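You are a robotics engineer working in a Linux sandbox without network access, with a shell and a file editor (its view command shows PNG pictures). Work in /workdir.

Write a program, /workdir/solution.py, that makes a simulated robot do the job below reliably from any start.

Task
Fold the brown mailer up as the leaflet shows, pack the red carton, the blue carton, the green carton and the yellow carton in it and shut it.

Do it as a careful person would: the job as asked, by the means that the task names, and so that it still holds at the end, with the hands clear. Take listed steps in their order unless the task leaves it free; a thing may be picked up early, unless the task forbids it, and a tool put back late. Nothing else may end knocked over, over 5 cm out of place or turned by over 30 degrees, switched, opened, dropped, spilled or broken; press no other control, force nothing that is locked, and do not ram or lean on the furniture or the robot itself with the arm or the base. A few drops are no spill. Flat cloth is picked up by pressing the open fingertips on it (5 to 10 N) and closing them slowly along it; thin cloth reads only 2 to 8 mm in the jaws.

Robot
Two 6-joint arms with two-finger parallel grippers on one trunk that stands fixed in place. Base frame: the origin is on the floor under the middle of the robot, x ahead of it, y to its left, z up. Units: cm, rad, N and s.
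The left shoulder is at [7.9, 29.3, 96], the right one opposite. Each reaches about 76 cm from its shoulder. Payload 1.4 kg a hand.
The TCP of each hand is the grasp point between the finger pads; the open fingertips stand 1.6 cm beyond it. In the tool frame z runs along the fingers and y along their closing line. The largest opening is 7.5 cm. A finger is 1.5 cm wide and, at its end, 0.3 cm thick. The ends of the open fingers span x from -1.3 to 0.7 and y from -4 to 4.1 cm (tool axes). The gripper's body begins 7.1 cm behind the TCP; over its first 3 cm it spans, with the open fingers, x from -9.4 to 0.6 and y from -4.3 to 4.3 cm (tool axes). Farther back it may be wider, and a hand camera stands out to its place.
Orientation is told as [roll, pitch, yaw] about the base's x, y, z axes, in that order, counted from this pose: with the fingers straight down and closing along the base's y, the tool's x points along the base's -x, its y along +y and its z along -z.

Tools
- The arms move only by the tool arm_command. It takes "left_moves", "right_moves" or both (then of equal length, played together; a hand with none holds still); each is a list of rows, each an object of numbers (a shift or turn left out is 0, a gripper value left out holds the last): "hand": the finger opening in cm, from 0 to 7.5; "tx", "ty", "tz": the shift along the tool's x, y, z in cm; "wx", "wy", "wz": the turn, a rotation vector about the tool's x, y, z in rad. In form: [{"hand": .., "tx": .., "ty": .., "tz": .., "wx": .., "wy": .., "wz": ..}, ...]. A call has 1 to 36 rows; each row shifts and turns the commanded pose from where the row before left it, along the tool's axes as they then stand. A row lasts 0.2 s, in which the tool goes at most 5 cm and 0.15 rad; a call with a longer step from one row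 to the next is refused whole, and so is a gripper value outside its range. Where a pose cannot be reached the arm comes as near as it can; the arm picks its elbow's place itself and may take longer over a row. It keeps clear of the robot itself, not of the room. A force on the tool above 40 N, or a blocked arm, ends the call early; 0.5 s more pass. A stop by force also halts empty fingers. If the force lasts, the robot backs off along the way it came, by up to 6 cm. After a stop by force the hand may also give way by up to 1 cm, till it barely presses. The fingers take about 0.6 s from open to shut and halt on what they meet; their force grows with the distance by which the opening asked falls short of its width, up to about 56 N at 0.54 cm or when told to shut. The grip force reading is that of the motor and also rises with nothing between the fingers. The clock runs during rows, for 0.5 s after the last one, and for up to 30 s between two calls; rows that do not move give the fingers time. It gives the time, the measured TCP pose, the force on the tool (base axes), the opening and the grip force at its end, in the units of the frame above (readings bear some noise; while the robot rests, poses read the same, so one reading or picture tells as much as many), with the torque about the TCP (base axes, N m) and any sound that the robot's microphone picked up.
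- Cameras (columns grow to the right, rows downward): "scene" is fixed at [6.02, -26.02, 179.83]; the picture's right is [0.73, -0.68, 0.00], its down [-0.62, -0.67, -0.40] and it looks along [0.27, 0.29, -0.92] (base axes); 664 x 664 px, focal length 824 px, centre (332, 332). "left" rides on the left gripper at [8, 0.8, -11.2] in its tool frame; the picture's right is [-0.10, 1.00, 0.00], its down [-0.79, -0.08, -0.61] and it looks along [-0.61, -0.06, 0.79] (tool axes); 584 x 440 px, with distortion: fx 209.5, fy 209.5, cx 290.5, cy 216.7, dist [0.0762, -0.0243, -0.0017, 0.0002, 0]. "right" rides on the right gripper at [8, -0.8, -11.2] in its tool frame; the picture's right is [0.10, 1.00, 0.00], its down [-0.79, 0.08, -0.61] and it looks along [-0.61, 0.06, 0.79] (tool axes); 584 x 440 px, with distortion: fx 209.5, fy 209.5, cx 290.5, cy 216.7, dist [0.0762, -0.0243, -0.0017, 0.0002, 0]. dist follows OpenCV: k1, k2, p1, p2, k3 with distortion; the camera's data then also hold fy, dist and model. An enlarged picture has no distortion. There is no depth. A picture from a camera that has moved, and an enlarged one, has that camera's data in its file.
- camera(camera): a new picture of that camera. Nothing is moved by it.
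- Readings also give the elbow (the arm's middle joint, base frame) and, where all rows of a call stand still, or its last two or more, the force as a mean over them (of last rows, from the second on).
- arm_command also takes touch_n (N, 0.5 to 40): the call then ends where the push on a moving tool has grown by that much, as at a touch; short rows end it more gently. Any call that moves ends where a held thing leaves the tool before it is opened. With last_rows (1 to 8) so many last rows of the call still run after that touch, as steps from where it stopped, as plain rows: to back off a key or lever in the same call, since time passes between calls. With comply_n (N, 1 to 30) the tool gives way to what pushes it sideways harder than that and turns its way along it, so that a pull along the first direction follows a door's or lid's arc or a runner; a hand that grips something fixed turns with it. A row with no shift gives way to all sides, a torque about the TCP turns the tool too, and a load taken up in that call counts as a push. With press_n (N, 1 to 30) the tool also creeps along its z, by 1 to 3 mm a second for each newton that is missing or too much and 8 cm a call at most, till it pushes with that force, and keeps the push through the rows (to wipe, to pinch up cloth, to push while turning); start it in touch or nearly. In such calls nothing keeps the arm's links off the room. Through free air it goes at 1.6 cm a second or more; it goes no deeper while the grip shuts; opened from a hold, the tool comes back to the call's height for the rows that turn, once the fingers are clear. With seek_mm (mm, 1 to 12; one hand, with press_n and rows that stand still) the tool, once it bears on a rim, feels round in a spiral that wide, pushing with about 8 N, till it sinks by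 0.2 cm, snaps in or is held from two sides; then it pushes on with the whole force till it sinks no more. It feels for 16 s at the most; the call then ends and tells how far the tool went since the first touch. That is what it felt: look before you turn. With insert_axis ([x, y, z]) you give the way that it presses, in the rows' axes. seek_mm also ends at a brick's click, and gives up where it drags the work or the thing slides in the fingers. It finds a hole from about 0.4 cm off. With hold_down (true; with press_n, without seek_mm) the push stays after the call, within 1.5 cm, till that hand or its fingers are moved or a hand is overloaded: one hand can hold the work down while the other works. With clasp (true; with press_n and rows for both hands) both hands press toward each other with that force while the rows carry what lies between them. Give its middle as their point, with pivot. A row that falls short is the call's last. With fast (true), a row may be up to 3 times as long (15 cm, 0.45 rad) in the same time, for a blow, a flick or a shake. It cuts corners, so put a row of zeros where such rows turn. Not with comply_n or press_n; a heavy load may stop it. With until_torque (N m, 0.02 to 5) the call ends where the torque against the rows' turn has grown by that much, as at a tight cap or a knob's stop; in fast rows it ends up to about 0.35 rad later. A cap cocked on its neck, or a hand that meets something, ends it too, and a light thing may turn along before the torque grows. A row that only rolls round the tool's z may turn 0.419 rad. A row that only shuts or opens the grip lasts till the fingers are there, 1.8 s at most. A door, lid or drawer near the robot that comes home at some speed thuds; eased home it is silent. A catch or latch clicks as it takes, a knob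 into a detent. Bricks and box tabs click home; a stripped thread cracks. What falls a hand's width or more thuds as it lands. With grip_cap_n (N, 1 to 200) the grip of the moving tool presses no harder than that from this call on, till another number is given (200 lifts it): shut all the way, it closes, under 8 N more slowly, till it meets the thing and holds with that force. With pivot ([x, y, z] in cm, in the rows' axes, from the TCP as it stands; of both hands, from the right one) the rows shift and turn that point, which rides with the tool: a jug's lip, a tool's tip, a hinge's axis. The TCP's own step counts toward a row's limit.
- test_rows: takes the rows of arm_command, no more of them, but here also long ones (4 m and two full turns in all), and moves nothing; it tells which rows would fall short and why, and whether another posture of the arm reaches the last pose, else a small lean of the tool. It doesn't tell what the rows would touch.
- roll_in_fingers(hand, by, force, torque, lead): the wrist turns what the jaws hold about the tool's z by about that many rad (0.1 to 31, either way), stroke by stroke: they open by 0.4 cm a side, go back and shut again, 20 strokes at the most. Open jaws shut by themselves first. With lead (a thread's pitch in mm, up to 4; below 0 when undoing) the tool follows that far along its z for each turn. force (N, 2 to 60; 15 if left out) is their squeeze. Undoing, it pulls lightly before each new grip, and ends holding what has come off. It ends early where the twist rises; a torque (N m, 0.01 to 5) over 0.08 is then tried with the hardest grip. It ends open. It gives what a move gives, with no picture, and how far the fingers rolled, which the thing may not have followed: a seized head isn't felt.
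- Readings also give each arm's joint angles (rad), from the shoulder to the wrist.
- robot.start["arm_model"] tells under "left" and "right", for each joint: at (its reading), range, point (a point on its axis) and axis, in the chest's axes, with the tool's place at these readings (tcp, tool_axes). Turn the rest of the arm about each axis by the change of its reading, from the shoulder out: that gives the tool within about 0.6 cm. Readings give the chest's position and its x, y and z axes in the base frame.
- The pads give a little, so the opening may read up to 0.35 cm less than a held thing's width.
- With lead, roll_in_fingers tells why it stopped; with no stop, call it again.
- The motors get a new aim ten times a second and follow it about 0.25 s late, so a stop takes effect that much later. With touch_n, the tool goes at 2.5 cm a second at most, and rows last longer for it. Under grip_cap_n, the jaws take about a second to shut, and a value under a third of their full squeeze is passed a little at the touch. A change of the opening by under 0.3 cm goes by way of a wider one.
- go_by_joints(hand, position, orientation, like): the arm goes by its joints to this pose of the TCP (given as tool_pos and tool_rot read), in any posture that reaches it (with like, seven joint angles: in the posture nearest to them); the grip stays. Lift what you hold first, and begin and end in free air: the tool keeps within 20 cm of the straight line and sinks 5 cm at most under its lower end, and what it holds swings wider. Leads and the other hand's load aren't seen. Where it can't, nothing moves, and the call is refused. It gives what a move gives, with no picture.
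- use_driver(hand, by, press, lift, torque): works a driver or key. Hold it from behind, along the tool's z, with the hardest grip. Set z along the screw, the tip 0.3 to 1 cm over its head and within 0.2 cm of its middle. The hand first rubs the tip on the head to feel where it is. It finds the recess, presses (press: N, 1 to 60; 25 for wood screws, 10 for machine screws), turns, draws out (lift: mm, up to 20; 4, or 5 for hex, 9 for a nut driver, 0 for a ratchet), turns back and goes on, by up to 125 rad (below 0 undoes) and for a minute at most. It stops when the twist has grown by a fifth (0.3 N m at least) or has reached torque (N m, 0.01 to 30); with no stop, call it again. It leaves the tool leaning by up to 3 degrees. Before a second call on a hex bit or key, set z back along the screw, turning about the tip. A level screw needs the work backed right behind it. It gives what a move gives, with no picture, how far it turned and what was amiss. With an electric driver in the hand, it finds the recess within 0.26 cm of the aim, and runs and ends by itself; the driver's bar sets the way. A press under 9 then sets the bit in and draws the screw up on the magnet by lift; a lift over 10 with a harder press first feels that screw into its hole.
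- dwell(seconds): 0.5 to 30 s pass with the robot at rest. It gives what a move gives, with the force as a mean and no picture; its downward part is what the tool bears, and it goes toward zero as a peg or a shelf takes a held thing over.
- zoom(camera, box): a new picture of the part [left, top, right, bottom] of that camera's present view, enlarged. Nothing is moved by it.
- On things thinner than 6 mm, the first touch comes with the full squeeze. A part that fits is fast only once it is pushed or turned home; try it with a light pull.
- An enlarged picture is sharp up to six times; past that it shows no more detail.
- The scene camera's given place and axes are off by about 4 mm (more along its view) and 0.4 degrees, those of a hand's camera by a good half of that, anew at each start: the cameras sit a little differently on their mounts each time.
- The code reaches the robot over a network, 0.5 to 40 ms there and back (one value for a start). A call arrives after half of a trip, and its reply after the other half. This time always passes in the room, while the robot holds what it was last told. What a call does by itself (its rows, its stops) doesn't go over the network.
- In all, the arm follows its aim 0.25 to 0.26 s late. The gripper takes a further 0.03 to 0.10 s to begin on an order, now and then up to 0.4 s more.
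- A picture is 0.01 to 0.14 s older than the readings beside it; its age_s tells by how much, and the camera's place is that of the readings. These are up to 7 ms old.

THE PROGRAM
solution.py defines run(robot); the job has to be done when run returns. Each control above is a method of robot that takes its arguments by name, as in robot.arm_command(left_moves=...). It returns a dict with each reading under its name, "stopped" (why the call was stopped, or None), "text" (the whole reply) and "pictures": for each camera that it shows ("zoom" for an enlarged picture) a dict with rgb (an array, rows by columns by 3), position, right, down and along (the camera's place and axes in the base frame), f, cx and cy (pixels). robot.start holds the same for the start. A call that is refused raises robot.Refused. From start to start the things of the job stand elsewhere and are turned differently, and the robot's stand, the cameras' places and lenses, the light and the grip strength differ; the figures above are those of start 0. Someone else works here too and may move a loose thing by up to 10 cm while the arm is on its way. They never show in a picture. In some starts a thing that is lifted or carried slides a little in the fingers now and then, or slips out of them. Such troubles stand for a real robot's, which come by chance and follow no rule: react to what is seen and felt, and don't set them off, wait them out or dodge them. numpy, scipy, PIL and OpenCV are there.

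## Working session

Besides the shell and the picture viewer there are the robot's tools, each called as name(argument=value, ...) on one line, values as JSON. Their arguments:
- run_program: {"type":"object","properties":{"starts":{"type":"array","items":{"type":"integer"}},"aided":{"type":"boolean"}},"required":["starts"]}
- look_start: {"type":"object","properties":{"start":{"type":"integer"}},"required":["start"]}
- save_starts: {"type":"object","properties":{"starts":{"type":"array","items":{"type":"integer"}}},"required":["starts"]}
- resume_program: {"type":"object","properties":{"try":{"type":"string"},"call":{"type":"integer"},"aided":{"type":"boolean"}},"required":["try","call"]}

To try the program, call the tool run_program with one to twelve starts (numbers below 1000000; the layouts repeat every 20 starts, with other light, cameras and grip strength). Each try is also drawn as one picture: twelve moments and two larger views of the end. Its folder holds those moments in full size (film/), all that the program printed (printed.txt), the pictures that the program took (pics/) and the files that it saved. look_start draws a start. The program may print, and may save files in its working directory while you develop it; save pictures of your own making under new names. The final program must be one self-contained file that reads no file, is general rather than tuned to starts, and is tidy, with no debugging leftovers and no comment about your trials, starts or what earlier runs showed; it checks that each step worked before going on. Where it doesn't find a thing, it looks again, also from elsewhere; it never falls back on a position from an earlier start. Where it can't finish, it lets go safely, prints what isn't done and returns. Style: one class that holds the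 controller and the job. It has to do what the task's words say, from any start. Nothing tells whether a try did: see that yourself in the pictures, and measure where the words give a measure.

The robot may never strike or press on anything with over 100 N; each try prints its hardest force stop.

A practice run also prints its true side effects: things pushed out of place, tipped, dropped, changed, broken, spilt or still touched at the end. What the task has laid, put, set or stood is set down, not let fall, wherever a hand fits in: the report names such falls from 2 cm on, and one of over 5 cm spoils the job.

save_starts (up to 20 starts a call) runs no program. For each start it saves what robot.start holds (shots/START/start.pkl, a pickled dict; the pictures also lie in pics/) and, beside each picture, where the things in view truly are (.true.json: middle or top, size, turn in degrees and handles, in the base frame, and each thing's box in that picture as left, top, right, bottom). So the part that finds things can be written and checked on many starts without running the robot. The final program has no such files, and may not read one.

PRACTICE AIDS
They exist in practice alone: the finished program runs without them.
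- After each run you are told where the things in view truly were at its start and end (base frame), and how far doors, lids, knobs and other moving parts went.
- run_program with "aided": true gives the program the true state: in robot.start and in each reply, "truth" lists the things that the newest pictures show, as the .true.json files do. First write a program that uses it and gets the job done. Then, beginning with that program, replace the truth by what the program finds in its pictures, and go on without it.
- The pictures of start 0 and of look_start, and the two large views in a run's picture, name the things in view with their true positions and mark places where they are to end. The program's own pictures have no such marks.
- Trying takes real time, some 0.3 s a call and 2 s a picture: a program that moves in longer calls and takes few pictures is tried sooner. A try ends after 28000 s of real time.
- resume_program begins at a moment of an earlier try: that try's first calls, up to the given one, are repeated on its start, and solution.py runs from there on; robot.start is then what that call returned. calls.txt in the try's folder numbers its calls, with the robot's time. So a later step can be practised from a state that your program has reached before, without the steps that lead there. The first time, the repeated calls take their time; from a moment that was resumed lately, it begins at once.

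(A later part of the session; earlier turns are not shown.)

View /workdir/start0/pics/000_scene.png

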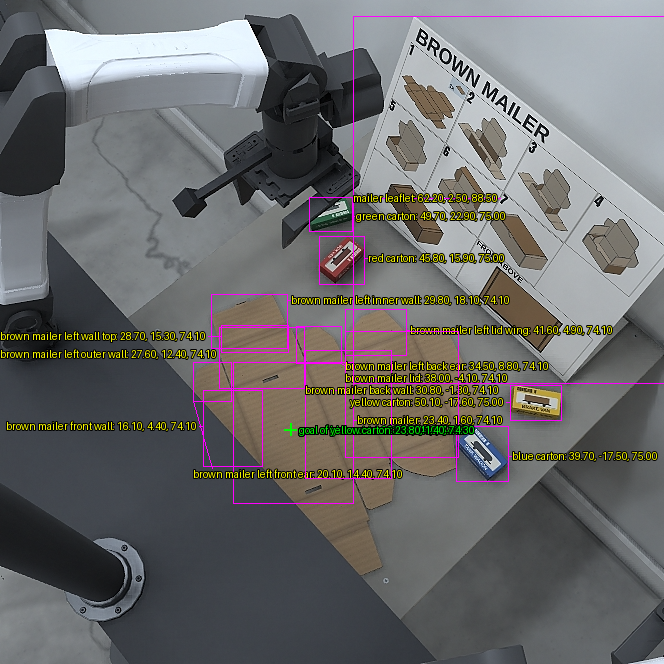

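```bash
cd /workdir; cat runs/008*/log.txt | head -50; cat dev/model.py dev/sim.py dev/hinge.py dev/dry.py
```

```text
 3.4 l aim [ 3. 24.  1.] at [ 2.49 24.28  1.11] F [1.4 0.8 1.7] w 0.03   box[0.  0.  0.1] 0/0
 4.3 l aim [ 3. 24.  0.] at [ 2.93 24.25  0.14] F [-0.5 -0.1  1.7] w 0.03   box[0.  0.  0.1] 0/0
 22.0 l aim [ 3. 24.  3.] at [ 3.17 24.03  2.76] F [ 0.5  0.5 -1.3] w 0.03   box[0.  0.  0.1] 0/0
 25.6 l aim [ 3. 24.  1.] at [ 2.38 24.17  0.98] F [ 0.3 -0.5  0.3] w 0.03   box[0.  0.  0.1] 0/0
 26.5 l aim [ 3. 24.  0.] at [ 2.83 23.98  0.06] F [ 0.6 -0.8  1.5] w 0.03   box[0.  0.  0.1] 0/0
stopped in row 4 (left hand): the force on the tool passed its limit at 45 N (the readings are from after the stop); the commanded pose is now the measured one
stopped in row 5 (left hand): the force on the tool passed its limit at 44 N (the readings are from after the stop); the commanded pose is now the measured one
stopped in row 4 (left hand): the force on the tool passed its limit at 49 N (the readings are from after the stop); the commanded pose is now the measured one
stopped in row 4 (left hand): the force on the tool passed its limit at 43 N (the readings are from after the stop); the commanded pose is now the measured one
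 42.4 l aim [ 3. 24.  3.] at [ 3.2  24.08  2.39] F [ 0.2 -0.4 -2.1] w 0.03   box[0.  0.  0.1] 0/0
 46.7 r aim [0. 0. 2.] at [-0.26 -0.3   2.06] F [-2.7 -1.8  1.3] w 0.0   box[0.  0.  0.1] 0/0
hold 48.5 r aim [ 0.   0.  -0.6] at [-0.09 -0.09  0.06] F [ 0.1 -0.8 11.7] w 0.0   box[0.  0.  0.1] 0/0
LEAN 0
 51.4 l aim [ 2.5 21.5  1. ] at [ 2.06 22.04  0.91] F [-0.3  0.   1.7] w 0.03   box[0.  0.  0.1] 0/0
down 52.5 l aim [ 2.5  21.3  -0.25] at [ 2.17 21.77 -0.16] F [-2.1  2.6 10.6] w 0.03   box[0.  0.  0.1] 0/0
push 54.1 l aim [ 2.5 19.6 -0.2] at [ 2.16 21.59 -0.18] F [ 0.4  6.6 13.3] w 0.03   box[0.  0.  0.1] 0/0
arc 55.0 l aim [ 2.5 19.6  0.6] at [ 2.12 20.66  0.04] F [ 0.5  0.7 -3.2] w 0.03   box[0.  0.  0.1] 0/0
arc 56.2 l aim [ 2.5 19.4  1.5] at [ 2.16 20.56  0.91] F [-0.   2.9 -3.1] w 0.03   box[0.  0.  0.1] 0/0 Li=1 Lt=2 Lo=2
arc 57.7 l aim [ 2.5 18.6  3. ] at [ 2.16 20.21  2.38] F [ 0.8  5.1 -1.7] w 0.03   box[0.  0.  0.1] 0/0 Li=6 Lt=7 Lo=5
arc 59.3 l aim [ 2.5 17.   4. ] at [ 2.14 19.27  3.53] F [0.4 6.9 0.5] w 0.03   box[0.  0.  0.1] 0/0 Li=19 Lt=19
   pic box[0.  0.  0.1] 0/0 Li=19 Lt=19
release 61.0 l aim [ 2.5 23.   4. ] at [ 2.25 23.24  3.62] F [ 3.3 -1.1 -1.9] w 0.03   box[0.  0.  0.1] 0/0 Li=3 Lt=2
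LEAN -25
 62.6 l aim [ 2.5 21.5  1. ] at [ 1.98 21.89  0.85] F [-0.7 -0.2  1.4] w 0.03   box[0.  0.  0.1] 0/0 Li=3 Lt=2
down 63.7 l aim [ 2.5  21.3  -0.25] at [ 2.14 21.69 -0.08] F [-1.1  7.6 19.6] w 0.03   box[0.  0.  0.1] 0/0 Li=3 Lt=2
push 65.3 l aim [ 2.5 19.6 -0.2] at [ 1.88 21.49 -0.21] F [ 2.6 19.4 31.9] w 0.03   box[0.  0.  0.1] 0/0 Li=3 Lt=2
arc 66.2 l aim [ 2.5 19.6  0.6] at [ 2.09 20.93  0.03] F [ 0.5 -0.5  0.1] w 0.01   box[0.  0.  0.1] 0/0 Li=3 Lt=2
arc 67.4 l aim [ 2.5 19.4  1.5] at [ 2.2  20.48  0.64] F [ 0.4  4.1 -2.3] w 0.01   box[0.  0.  0.1] 0/0 Li=5 Lt=5
arc 68.9 l aim [ 2.5 18.6  3. ] at [ 2.2  20.02  1.99] F [ 1.1  7.3 -2. ] w 0.01   box[ 0.  -0.1  0.1] 0/0 Li=12 Lt=12
arc 70.5 l aim [ 2.5 17.   4. ] at [ 2.19 19.12  2.81] F [2.  9.9 0.9] w 0.01   box[-0.1 -0.5  0.1] 0/0 Li=18 Lt=15
   pic box[-0.1 -0.5  0.1] 0/0 Li=18 Lt=15
release 72.2 l aim [ 2.5 23.   4. ] at [ 2.41 23.07  3.44] F [ 1.3  0.3 -2.1] w 0.01   box[-0.1 -0.5  0.1] 0/0 Li=5 Lt=4
LEAN -50
 73.8 l aim [ 2.5 21.5  1. ] at [ 1.94 21.9   0.64] F [0.5 0.9 1.2] w 0.01   box[-0.1 -0.5  0.1] 0/0 Li=5 Lt=4
down 74.9 l aim [ 2.5  21.3  -0.25] at [ 2.07 21.4   0.03] F [-1.   9.5 12.8] w 0.01   box[-0.1 -0.5  0.1] 0/0 Li=5 Lt=4
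push 76.4 l aim [ 2.5 19.6 -0.2] at [ 2.1  20.6   0.15] F [-2.2 -0.3  1.6] w 0.01 stopped in row 5 (left hand): the force on the tool passed its limit at 40 N (the readings are from after the stop); the commanded pose is now the measured one  box[-0.1 -0.5  0.1] 0/0 Li=5 Lt=4
arc 77.5 l aim [ 2.5 19.6  0.6] at [ 2.17 19.83  0.31] F [ 1.5  3.1 -2.3] w 0.01   box[-0.1 -0.5  0.1] 0/0 Li=5 Lt=4
arc 78.7 l aim [ 2.5 19.4  1.5] at [ 2.4  19.64  1.04] F [ 1.9  2.9 -2.4] w 0.01   box[-0.  -0.5  0.1] -1/0 Li=6 Lt=6 Lo=2
arc 80.2 l aim [ 2.5 18.6  3. ] at [ 2.53 18.87  2.56] F [ 1.9  2.6 -3.1] w 0.01   box[-0.  -0.6  0.1] -1/0 Li=10 Lt=11 Lo=7
arc 81.8 l aim [ 2.5 17.   4. ] at [ 2.31 17.24  3.66] F [ 1.6  3.1 -1.1] w 0.01   box[-0.1 -0.7  0.1] -1/0 Li=15 Lt=15 Lo=12
   pic box[-0.1 -0.7  0.2] -1/0 Li=15 Lt=15 Lo=12
release 83.5 l aim [ 2.5 23.   4. ] at [ 2.77 22.91  3.99] F [-2.5 -1.1  1.4] w 0.01   box[-0.1 -0.7  0.1] -1/0 Li=4 Lt=4
"""My own MuJoCo stand-in of the cell, built from measurements."""
import numpy as np, mujoco, pickle, cv2
from scipy.spatial.transform import Rotation as Rot
exec(open('/workdir/dev/lib0.py').read()); exec(open('/workdir/dev/kin.py').read())
f=lambda v:' '.join('%.6f'%x for x in np.ravel(v)); m_=lambda v:f(np.array(v)/100)
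quat=lambda R:f(np.roll(Rot.from_matrix(R).as_quat(),1))
def slab(z,x0,t,tb=None,i=0): return [(.6,i,z),(.6,t,z),(x0,i,z),(x0,tb or t,z)]
FING=[slab(0,-.55,.2)+slab(-1.3,-1.8,.47)+slab(-2.7,-3.15,.75),slab(-2.7,-3.15,.75)+slab(-4.8,-5.3,1.5),slab(-4.8,-5.3,1.5)+slab(-6.6,-9.4,2.2)+slab(-7.8,-9.4,2.4)]
def arm_xml(h,ch):
    P,A=ch.pt,ch.ax; R=ch.R; tip=ch.p+R[:,2]*1.6; T=lambda v:tip+R@v; n=h[0]
    up=np.cross(P[3]-P[2],A[2]); up/=np.linalg.norm(up); up*=np.sign(up[2]); out=P[4]-T([-4.4,0,-17.9]); out=A[4]*np.sign(out@A[4])
    cap=lambda nm,a,b,r,t='capsule':f'<geom name="{n}_{nm}" class="{n}" type="{t}" fromto="{m_(a)} {m_(b)}" size="{r/100}"/>'
    box=lambda nm,c,s:f'<geom name="{n}_{nm}" class="{n}" type="box" pos="{m_(T(c))}" quat="{quat(R)}" size="{m_(s)}"/>'
    G=['',cap('upper',P[1],P[2],3.5),cap('fore',P[2]+up*5.8,P[3],3.5),cap('l4',P[3],P[4]+out*2.5,2.8)+cap('m5',P[4],P[4]+out*5.7,3.,'cylinder'),
       cap('m6',T([-4.4,0,-14.8]),T([-4.4,0,-20.5]),2.9,'cylinder'),
       cap('mg',T([-4.4,0,-9]),T([-4.4,0,-14.8]),2.9,'cylinder')+box('rail',[-4.4,0,-8.6],[5,4.3,.8])+box('plug',[-8.4,0,-10.5],[1,1.5,1.5])+box('cam',[8.7,.8 if n=='l' else -.8,-13.8],[1.3,1.1,1.3])+box('stalk',[3,0,-13.8],[5,.5,.5])]
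    G[5]+=f'<site name="{n}_tip" pos="{m_(tip)}" quat="{quat(R)}"/>'
    for s in (1,-1):
        G[5]+=f'<body name="{n}_f{s}" pos="{m_(tip)}" quat="{quat(R)}" gravcomp="1"><joint name="{n}_g{s}" type="slide" axis="0 {s} 0" range="0 .0375" armature="1" damping="150"/><inertial pos="-.02 0 -.05" mass=".07" diaginertia="5e-5 5e-5 5e-5"/>'+''.join(f'<geom name="{n}_f{s}_{k}" class="{n}" type="mesh" mesh="f{s}_{k}"/>' for k in range(3))+'</body>'
    com=[P[0],(P[1]+P[2])/2,(P[2]+P[3])/2,P[4],P[5],T([-4.4,0,-11])]; mass=[.2,1.47,.98,.47,.4,.55]; x=''
    for i in range(6):
        x+=f'<body name="{n}{i}" gravcomp="1"><inertial pos="{m_(com[i])}" mass="{mass[i]}" diaginertia="{f([mass[i]*.002]*3)}"/><joint name="{n}{i}" pos="{m_(P[i])}" axis="{f(A[i])}" ref="{ch.q0[i]}" range="{f(ch.lim[i])}" armature="{.032 if i<3 else .002}" damping="{KD[i]}" frictionloss="{FR[i]}" solimpfriction=".999 .9999 .001"/>{G[i]}'
    return x+'</body>'*6
KP=[250,380,250,12,10,10]; KD=[14,20,14,1.5,1.5,1.5]; FR=[.4,1.,.8,.09,.08,.08]
# panels: name, parent, pivot(u,v), axis, convex pieces
def panels():
    rect=lambda a,b,c,d:[(a,c),(b,c),(b,d),(a,d)]
    ear=np.array([(10.43,8.5),(10.27,10.75),(8.83,13.22),(5.8,13.22),(5.42,12.85),(5.42,8.5)])
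    tk=[(20.55,7.25),(23.15,7.25),(24.0,7.08),(24.72,6.6),(25.2,5.88),(25.37,5.03)]
    out=[('base',None,None,None,[rect(-5.15,5.15,-8.83,8.83)]),('F','base',(-5.15,0),(0,1,0),[rect(-10.62,-5.15,1.08,8.5),rect(-10.62,-5.15,-8.5,-1.08),rect(-9.6,-5.15,-1.08,1.08)]),('B','base',(5.15,0),(0,-1,0),[rect(5.15,10.65,-8.5,8.5)]),
         ('Lid','B',(10.65,0),(0,-1,0),[rect(10.65,20.55,-7.72,7.72)]),('T','Lid',(20.55,0),(0,-1,0),[tk+[(u,-v) for u,v in tk[::-1]]])]
    for S,s in (('L',1),('R',-1)):
        for nm,par,v,poly in (('fe','F',8.5,ear*[-1,1]),('be','B',8.5,ear),('o','base',8.83,[(-5.15,8.83),(5.15,8.83),(5.28,9.4),(5.28,14.33),(-5.28,14.33),(-5.28,9.4)]),('t',S+'o',14.33,rect(-4.87,4.87,14.33,15.)),
              ('i',S+'t',15.,[(-4.85,15),(4.85,15),(4.56,20.3),(-4.56,20.3)]),('w','Lid',7.72,[(10.87,7.72),(11.0,8.4),(11.35,9.2),(11.85,9.9),(12.8,10.8),(13.85,11.55),(15.0,12.3),(18.25,12.3),(19.85,7.72)])):
            out.append((S+nm,par,(0,s*v),(s,0,0),[np.array(poly)*[1,s]]))
    return out
PAN=panels()
def build(AM,c=(33.47,.27),yaw=.123,extra='',mu=1.,mut=.38,muc=.3):
    ch={h:Chain(AM[h]) for h in AM}; assets=''
    for s in (1,-1):
        for k in range(3): assets+=f'<mesh name="f{s}_{k}" vertex="{m_(np.array(FING[k])*[1,s,1])}"/>'
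    def body(nm):
        nonlocal assets
        _,par,piv,ax,polys=[p for p in PAN if p[0]==nm][0]
        x=f'<body name="base" pos="{m_([*c,74.15])}" euler="0 0 {yaw}"><freejoint name="base"/>' if par is None else f'<body name="{nm}"><joint name="{nm}" pos="{m_([*piv,0])}" axis="{f(ax)}" range="-1 3.1" armature="2e-6"/>'
        for k,p in enumerate(polys):
            assets+=f'<mesh name="p{nm}{k}" vertex="{m_([(u,v,z) for u,v in p for z in (-.15,.15)])}"/>'
            x+=f'<geom name="p_{nm}_{k}" type="mesh" mesh="p{nm}{k}" density="170" contype="4" conaffinity="15" friction="{muc}" rgba=".75 .6 .4 1"/>'
        return x+''.join(body(p[0]) for p in PAN if p[1]==nm)+'</body>'
    B=body('base')
    xml=f'''<mujoco><compiler angle="radian"/><option timestep=".001" integrator="implicitfast" cone="elliptic" impratio="10"/>
<default><geom solref=".004 1" solimp=".95 .99 .001"/><default class="l"><geom contype="1" conaffinity="14" priority="2" friction="{mu}" rgba=".3 .35 .5 1"/></default><default class="r"><geom contype="2" conaffinity="13" priority="2" friction="{mu}" rgba=".3 .45 .35 1"/></default></default>
<asset>{assets}</asset><worldbody><geom name="table" type="box" pos=".45 0 .72" size=".35 .5 .02" contype="8" conaffinity="7" priority="1" friction="{mut}" rgba=".6 .6 .6 1"/>
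<geom name="beam" type="box" pos=".05 0 .828" size=".118 .44 .03" contype="8" conaffinity="7" group="2"/>{arm_xml('left',ch['left'])}{arm_xml('right',ch['right'])}{B}{extra}</worldbody>
<equality><joint joint1="l_g1" joint2="l_g-1" solref=".003 1"/><joint joint1="r_g1" joint2="r_g-1" solref=".003 1"/></equality>
<actuator>{''.join(''.join(f'<position joint="{n}{i}" kp="{KP[i]}"/>' for i in range(6))+f'<position joint="{n}_g1" kp="40000" forcerange="-112 112"/>' for n in 'lr')}</actuator></mujoco>'''
    m=mujoco.MjModel.from_xml_string(xml); return m,mujoco.MjData(m),ch
def render(m,d,eye,at,n=300,fov=.35):
    eye=np.array(eye)/100; a=np.array(at)/100-eye; a/=np.linalg.norm(a); r=np.cross(a,[0,0,1.]); r/=np.linalg.norm(r); dn=np.cross(a,r)
    g=np.linspace(-fov,fov,n); V=(a+g[None,:,None]*r+g[:,None,None]*dn).reshape(-1,3); V/=np.linalg.norm(V,axis=1)[:,None]
    gid=np.zeros(n*n,np.int32); dist=np.zeros(n*n); N=np.zeros(n*n*3)
    mujoco.mj_multiRay(m,d,eye,V.ravel(),np.array([1,1,0,0,0,0],np.uint8),1,-1,gid,dist,N,n*n,3.)
    sh=.7+.3*(N.reshape(-1,3)@[-.45,.35,.8]); im=(m.geom_rgba[gid,:3]*sh[:,None]*255).reshape(n,n,3); b=m.geom_bodyid[gid].reshape(n,n)
    im[:-1,:-1][(b[1:,:-1]!=b[:-1,:-1])|(b[:-1,1:]!=b[:-1,:-1])]*=.4
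    return im.astype('u1')[...,::-1].copy()
from model import *
exec(open('/workdir/dev/exp0.py').read().split('class X')[0]); LONG={v:k for k,v in SH.items()}
HL=dict(F=17,B=17,Lid=15.4,T=14.5,**{s+k:v for s in 'LR' for k,v in dict(fe=5,be=5,o=10.3,t=9.7,i=9.7,w=9).items()})
exec(open('/workdir/dev/hinge.py').read())
class Sim:
    class Refused(Exception): pass
    def __init__(s,start=14,c=(33.47,.27),yaw=.123,**kw):
        S=pickle.load(open(f'/workdir/shots/{start}/start.pkl','rb')); s.m,s.d,s.ch=build(S['arm_model'],c,yaw,**kw); m,d=s.m,s.d
        s.q={h:s.ch[h].q0.copy() for h in s.ch}; s.cmd={h:s.ch[h].fk(s.q[h]) for h in s.ch}; s.g={h:7.5 for h in s.ch}; s.gc=dict(s.g); d.qpos[[6,7,14,15]]=.0375
        s.hn=list(HL); s.hq=[m.joint(n).qposadr[0] for n in s.hn]; s.hv=[m.joint(n).dofadr[0] for n in s.hn]; s.hinge=Hinge(s); s.frames=[]; s.bad={}; s.names=[m.geom(i).name for i in range(m.ngeom)]
        s.advance(s.q,.2); s.start=dict(S,**s.read()); s.start['pictures']=S['pictures']
    def advance(s,q,T):
        n=max(1,int(round(T/.01))); d=s.d
        for k in range(1,n+1):
            for h,o in (('left',0),('right',7)):
                d.ctrl[o:o+6]=s.q[h]+(q[h]-s.q[h])*k/n; s.gc[h]+=np.clip(s.g[h]-s.gc[h],-.125,.125); d.ctrl[o+6]=(s.gc[h]-(.25 if s.gc[h]==0 else 0))/200
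            mujoco.mj_step(s.m,d,10); s.hinge.step(.01)
            if k%10==0:
                for a,b in d.contact.geom:
                    a,b=sorted((s.names[a],s.names[b]))
                    if (a[:2]=='l_' and b[:2]=='r_') or a=='beam' or any(x[:2] in('l_','r_') and x[2:4] not in('f1','f-') for x in (a,b)): s.bad[(a,b)]=1
        s.q=dict(q)
    def read(s):
        d=s.d; r=dict(t=round(d.time,1),stopped=None,text='',pictures={})
        for h,o in (('left',0),('right',8)):
            q=d.qpos[o:o+6].copy(); p,R,P,A=s.ch[h].fk(q,True); J=np.r_[np.cross(A,p-P).T/100,A.T]; W=np.linalg.solve(J.T,(q-s.q[h])*KP)
            r.update({h+'_tool_pos':p.round(2).tolist(),h+'_tool_rot':Rot.from_matrix(R@R0).as_euler('xyz').round(3).tolist(),h+'_joint angles':np.insert(q,2,0).tolist(),h+'_gripper_width':round((d.qpos[o+6]+d.qpos[o+7])*100,2),h+'_contact_force':W[:3].round(1).tolist(),h+'_ft_torque':W[3:].tolist()})
        b=d.body('base'); M=b.xmat.reshape(3,3)
        r['truth']=[dict(name='brown mailer',centre=b.xpos*100,yaw=np.degrees(np.arctan2(M[1,0],M[0,0]))-90,tilt=np.degrees(np.arccos(min(1,M[2,2]))))]+[dict(name='brown mailer '+LONG[n],now=np.degrees(d.qpos[i])) for n,i in zip(s.hn,s.hq)]
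        if s.bad: r['text']='sound HIT '+str(list(s.bad)); s.bad={}
        return r
    def arm_command(s,left_moves=(),right_moves=(),**kw):
        M=dict(left=left_moves,right=right_moves)
        for k in range(max(map(len,M.values()))):
            q=dict(s.q)
            for h in M:
                if not M[h]: continue
                r=M[h][k]; p,R=s.cmd[h]; s.cmd[h]=(p+R@[r.get(a,0) for a in('tx','ty','tz')],R@rv([r.get(a,0) for a in('wx','wy','wz')])); q[h],mg=s.ch[h].ik(*s.cmd[h],s.q[h]); s.g[h]=r.get('hand',s.g[h])
            s.advance(q,.2)
        s.advance(s.q,.5); return s.read()
    def dwell(s,seconds): s.advance(s.q,seconds); return s.read()
    def snap(s,tag=''):
        c=s.d.body('base').xpos*100+[0,0,4]; im=np.vstack([render(s.m,s.d,c+e,c,260,.33) for e in ([-45,18,35],[-8,60,14])]); cv2.putText(im,'%.0f %s'%(s.d.time,tag),(3,12),0,.45,(0,255,255)); s.frames.append(im)
    def zoom(s,**k): s.snap(); return s.read()
    camera=zoom
    def film(s,out='/workdir/dev/s.png',cols=6):
        F=s.frames+[s.frames[0]*0]*(-len(s.frames)%min(cols,len(s.frames))); cv2.imwrite(out,np.vstack([np.hstack(F[i:i+cols]) for i in range(0,len(F),cols)]))
class Hinge:
    def __init__(h,s):
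        h.s=s; L=np.array([HL[n] for n in s.hn])/100; j=[s.m.joint(n).id for n in s.hn]; s.m.jnt_stiffness[j]=.3*L; s.m.dof_damping[s.hv]=.01*L
    def step(h,dt):
        s=h.s; q=s.d.qpos[s.hq]; s.m.qpos_spring[s.hq]=np.clip(s.m.qpos_spring[s.hq],.75*q-.2,q+.2)
import runpy,os,sys
from sim import *
r=Sim(); os.chdir('/tmp'); G=runpy.run_path('/workdir/solution.py')
for v in G['CAL'].values(): v[:]=[0]*24
G['run'](r)
if r.frames: r.film()
os.system('cat log.txt' if len(sys.argv)>1 else 'grep -E "LIMIT|HIT" log.txt|head -8')
```

```bash
cd /workdir; cat dev/vis0.py dev/a3.py; ls pics | head; cat pics/*14*scene*.true.json | head -c 3000
```

```text
from scipy.optimize import least_squares
from scipy.ndimage import map_coordinates
TABLE=74.; CARD=.27
HALF=[(-9.55,0),(-9.68,.53),(-10.08,.93),(-10.62,1.08),(-10.62,8.53),(-10.43,8.53),(-10.27,10.75),(-8.83,13.22),(-5.8,13.22),(-5.42,12.85),(-5.42,8.53),(-5.15,8.53),(-5.15,8.83),(-5.28,9.4),
 (-5.28,14.38),(-4.87,14.38),(-4.56,20.31),(-1,20.31),(-.8,20.6),(.8,20.6),(1,20.31),(4.56,20.31),(4.87,14.38),(5.28,14.38),(5.28,9.4),(5.15,8.83),(5.15,8.53),(5.42,8.53),(5.42,12.85),(5.8,13.22),(8.83,13.22),(10.27,10.75),(10.43,8.53),(10.62,8.53),
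 (10.62,7.75),(10.87,7.75),(11.0,8.4),(11.35,9.2),(11.85,9.9),(12.8,10.8),(13.85,11.55),(15.0,12.3),(18.25,12.3),(19.85,7.75),(20.55,7.75),(20.55,7.25),(23.15,7.25),(24.0,7.08),(24.72,6.6),(25.2,5.88),(25.37,5.03),(25.37,0)]
HALF=np.array(HALF); OUT=np.r_[HALF,(HALF*[1,-1])[-2:0:-1]]
SLOT=np.array([(-1.08,7.94),(1.08,7.94),(1.08,8.41),(-1.08,8.41)])
def samples(step=.4):
    P=[];N=[];I=[]
    for k,poly in enumerate((OUT,SLOT,(SLOT*[1,-1])[::-1])):
        for i,(a,b) in enumerate(zip(poly,np.roll(poly,-1,0))):
            L=np.linalg.norm(b-a)
            if L<.45: continue
            n=max(1,int((L-.3)/step)); d=(b-a)/L
            for t in (np.arange(n)+.5)/n:
                p=a+d*(.15+t*(L-.3)); nn=np.array([-d[1],d[0]])
                if k==0 and cv2.pointPolygonTest(OUT.astype('f4'),tuple(p+nn*.7),False)>0: continue
                P.append(p);N.append(nn);I.append(i+1000*k)
    return np.c_[P,np.zeros(len(P))],np.c_[N,np.zeros(len(P))],np.array(I)
SP,SN,SI=samples()
def campose(pic): return np.array(pic['position'],float),Rot.from_matrix(np.array([pic['right'],pic['down'],pic['along']]).T).as_matrix()
def proj(pic,pose,P):
    X=(P-pose[0])@pose[1]; z=np.maximum(X[...,2],.5); x=X[...,0]/z; y=X[...,1]/z
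    if pic.get('dist') is not None:
        k1,k2,p1,p2,k3=pic['dist']; r=np.minimum(x*x+y*y,3.3); g=1+k1*r+k2*r*r+k3*r**3
        x,y=x*g+2*p1*x*y+p2*(r+2*x*x),y*g+p1*(r+2*y*y)+2*p2*x*y
    return np.stack([x*pic['f']+pic['cx']-.5,y*pic.get('fy',pic['f'])+pic['cy']-.5],-1)
def brown(pic):
    a=pic['rgb'].astype('f4'); return (a[...,0]-a[...,2])
def measure(pic,B,pose,P,N,rad):
    u=proj(pic,pose,P); T=np.cross([0,0,1],N); t=proj(pic,pose,P+.05*T)-u; n=np.c_[t[:,1],-t[:,0]]; n/=np.linalg.norm(n,axis=1)[:,None]+1e-9
    n*=np.sign(((proj(pic,pose,P+.05*N)-u)*n).sum(1))[:,None]
    s=np.arange(-rad-4,rad+4.01,.5); X=u[:,None]+n[:,None]*s[None,:,None]
    v=map_coordinates(B,[X[...,1],X[...,0]],order=1,cval=np.nan)
    k=np.array([1,1,1,1,1,.5,0,-.5,-1,-1,-1,-1,-1])/5.5*np.exp(-.5*(np.arange(-6,7)/4)**2)
    g=np.nan_to_num(np.lib.stride_tricks.sliding_window_view(v,13,1)@k); ss=s[6:-6]
    j=np.clip((g*np.exp(-.5*(ss/rad)**2)).argmax(1),1,len(ss)-2); i=np.arange(len(P))
    for _ in range(3): j=np.clip(j+(g[i,j+1]>g[i,j]).astype(int)-(g[i,j-1]>g[i,j]),1,len(ss)-2)
    a,b,c=g[i,j-1],g[i,j],g[i,j+1]; off=ss[j]+.5*np.clip(.5*(a-c)/(a-2*b+c-1e-9),-1,1)
    ok=(b>12)&(np.abs(off)<rad)
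    return u+n*off[:,None],n,ok
def fitcam(pic,pose,P,N,rads=(30,20,12,8,5,3,3)):
    B=brown(pic)
    for rad in rads:
        m,n,ok=measure(pic,B,pose,P,N,rad)
        f=lambda x:(pose[0]+x[:3],rv(x[3:])@pose[1])
        res=lambda x:np.r_[((proj(pic,f(x),P[ok])-m[ok])*n[ok]).sum(1)]
        x=np.zeros(6)
        for it in range(4):
            r=res(x); J=np.array([(res(x+e*1e-4)-r)/1e-4 for e in np.eye(6)]).T; w=1/(1+(r/(rad/6))**2)
            H=J.T@(J*w[:,None]); D=np.diag([1,1,1,1,1,1])*rad**2*.1
            x-=np.linalg.solve(H+D,J.T@(w*r)+D@x)
        pose=f(x)
    return pose,r,H,m[ok]
import pickle, time, numpy as np, cv2
from scipy.optimize import least_squares
from scipy.spatial.transform import Rotation as Rot
R0=np.diag([-1.,1,-1])
def rpy(r): return Rot.from_euler('xyz',r).as_matrix()@R0
def rv(v): return Rot.from_rotvec(v).as_matrix()
def logr(R): return Rot.from_matrix(R).as_rotvec()
class Bot:
    def __init__(s,robot):
        s.r=robot; s.last=robot.start; s.log=open('log.txt','w'); s.rec=[]
        s.cmd={h:s.meas(h) for h in ('left','right')}
    def say(s,*a):
        print(*a,file=s.log,flush=True)
    def meas(s,h): return np.array(s.last[h+'_tool_pos'],float),rpy(s.last[h+'_tool_rot'])
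    def rows(s,h,p,R,step=4.,n=None):
        p0,Ra=s.cmd[h]; w=logr(Ra.T@R)
        n=n or int(max(1,np.ceil(np.linalg.norm(p-p0)/step),np.ceil(np.linalg.norm(w)/.14)))
        out=[]
        for k in range(n):
            t=(Ra@rv(w*k/n)).T@(p-p0)/n
            out.append(dict(zip(('tx','ty','tz','wx','wy','wz'),map(float,[*t,*(w/n)]))))
        s.cmd[h]=(np.array(p,float),R)
        return out
    def go(s,h,p,R=None,hand=None,step=4.,**kw):
        R=s.cmd[h][1] if R is None else R
        rows=s.rows(h,np.array(p,float),R,step)
        if hand is not None: rows[0]['hand']=hand
        for k in range(0,len(rows),36):
            s.last=s.r.arm_command(**{h+'_moves':rows[k:k+36]},**kw)
        s.note(h)
    def note(s,h):
        m=s.meas(h); c=s.cmd[h]; L=s.last
        s.say('t',L['t'],h,'cmd',c[0].round(2),'err',(m[0]-c[0]).round(2),np.degrees(logr(m[1]@c[1].T)).round(1),'F',L[h+'_contact_force'],'w',L[h+'_gripper_width'],L['stopped'],list(L.get('pictures',{})))
    def keep(s,r,tag=''):
        s.rec.append((tag,{k:v for k,v in s.last.items() if k!='pictures'},r)); return r
    def zoom(s,P,rad,tag=''):
        c=s.r.start['pictures']['scene']; d=np.array(P)-c['position']; z=d@c['along']
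        x=d@c['right']/z*c['f']+c['cx']; y=d@c['down']/z*c['f']+c['cy']; q=min(331,rad/z*c['f'])
        x=np.clip(x,q,664-q); y=np.clip(y,q,664-q)
        return s.keep(s.r.zoom(camera='scene',box=[int(x-q),int(y-q),int(x+q),int(y+q)]),tag)
    def save(s): pickle.dump(s.rec,open('rec.pkl','wb'))
class Chain:
    def __init__(s,m,chest=(0,0,96.)):
        k=[0,1,3,4,5,6]
        s.q0=np.array(m['at'])[k]; s.lim=np.array(m['range'])[k]
        s.pt=np.array(m['point'])[k]+chest; a=np.array(m['axis'])[k]; s.ax=a/np.linalg.norm(a,axis=1)[:,None]
        s.p=np.array(m['tcp'])+chest; s.R=Rot.from_matrix(np.array(m['tool_axes']).T).as_matrix()
    def fk(s,q,full=False):
        R=np.eye(3); t=np.zeros(3); P=[];A=[]; Q=Rot.from_rotvec(s.ax*(q-s.q0)[:,None]).as_matrix()
        for i in range(6):
            P.append(R@s.pt[i]+t); A.append(R@s.ax[i])
            t=t+R@(s.pt[i]-Q[i]@s.pt[i]); R=R@Q[i]
        if full: return R@s.p+t,R@s.R,np.array(P),np.array(A)
        return R@s.p+t,R@s.R
    def ik(s,p,R,q=None):
        q=(s.q0 if q is None else q).copy()
        for _ in range(60):
            a,B,P,A=s.fk(q,True); e=np.r_[p-a,20*logr(R@B.T)]
            if np.abs(e).max()<1e-3: break
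            J=np.r_[np.cross(A,a-P).T,20*A.T]; d=np.linalg.solve(J.T@J+.1*np.eye(6),J.T@e)
            q+=d*min(1,.4/np.abs(d).max())
        return q,(np.minimum(q-s.lim[:,0],s.lim[:,1]-q).min() if np.abs(e).max()<.01 else -9)
def grav(p,R,P,A):
    ms=[(1,1.47,(P[1]+P[2])/2),(2,.98,(P[2]+P[3])/2),(3,.47,P[4]),(4,.4,P[5]),(5,.7,p+R@[-4.4,0,-9])]
    return np.array([sum(m*.0981*((c-P[j])[0]*A[j][1]-(c-P[j])[1]*A[j][0]) for k,m,c in ms if k>=j) for j in range(6)])
C0=np.array([35,0,74.])
def truepose(ch,x,q):
    dq=x[:6]+x[12:18]*grav(*ch.fk(q,True)); p,R=ch.fk(q+np.radians(dq)); Rb=rv(np.radians(x[21:24]))
    return Rb@(p-C0)+C0+x[18:21],Rb@R
def readpose(ch,x,p,R,q):
    Rb=rv(np.radians(x[21:24])); q,_=ch.ik(Rb.T@(p-C0-x[18:21])+C0,Rb.T@R,q)
    q=q-np.radians(x[:6]+x[12:18]*grav(*ch.fk(q-np.radians(x[:6]),True)))
    return *ch.fk(q),q,(np.minimum(q-ch.lim[:,0],ch.lim[:,1]-q).min() if _>-9 else -9)
am,D=pickle.load(open(f'dev/cal14.pkl','rb')); X={}
for h in ('left','right'):
    ch=Chain(am[h]); E=[]
    for tag,L,p0,pose,C,med,n in D:
        if tag!=h or med>.22 or n<120: continue
        p=np.array(L[h+'_tool_pos']); R=rpy(L[h+'_tool_rot']); q=ch.ik(p,R,np.array(L[h+'_joint angles'])[[0,1,3,4,5,6]])[0]
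        E.append((q,R.T@(p0[0]-p),R.T@p0[1],pose))
    def res(x):
        out=[]
        for q,cp,cR,pose in E:
            p,R=truepose(ch,x,q); Rt=pose[1]@(rv(np.radians(x[9:12]))@cR).T; pt=pose[0]-Rt@(cp+x[6:9])
            out.append(np.r_[pt+Rt[:,2]*1.6-p-R[:,2]*1.6,np.degrees(logr(Rt@R.T))*.3])
        return np.array(out)
    o=least_squares(lambda x:np.r_[res(x).ravel(),x*np.r_[[.03]*6,[.3]*6,[.2]*6,[.1]*6]],np.zeros(24),method='lm')
    X[h]=o.x.round(3).tolist(); print('#',res(o.x).std(0).round(3))
print('CAL=',X)cat: 'pics/*14*scene*.true.json': No such file or directory
```

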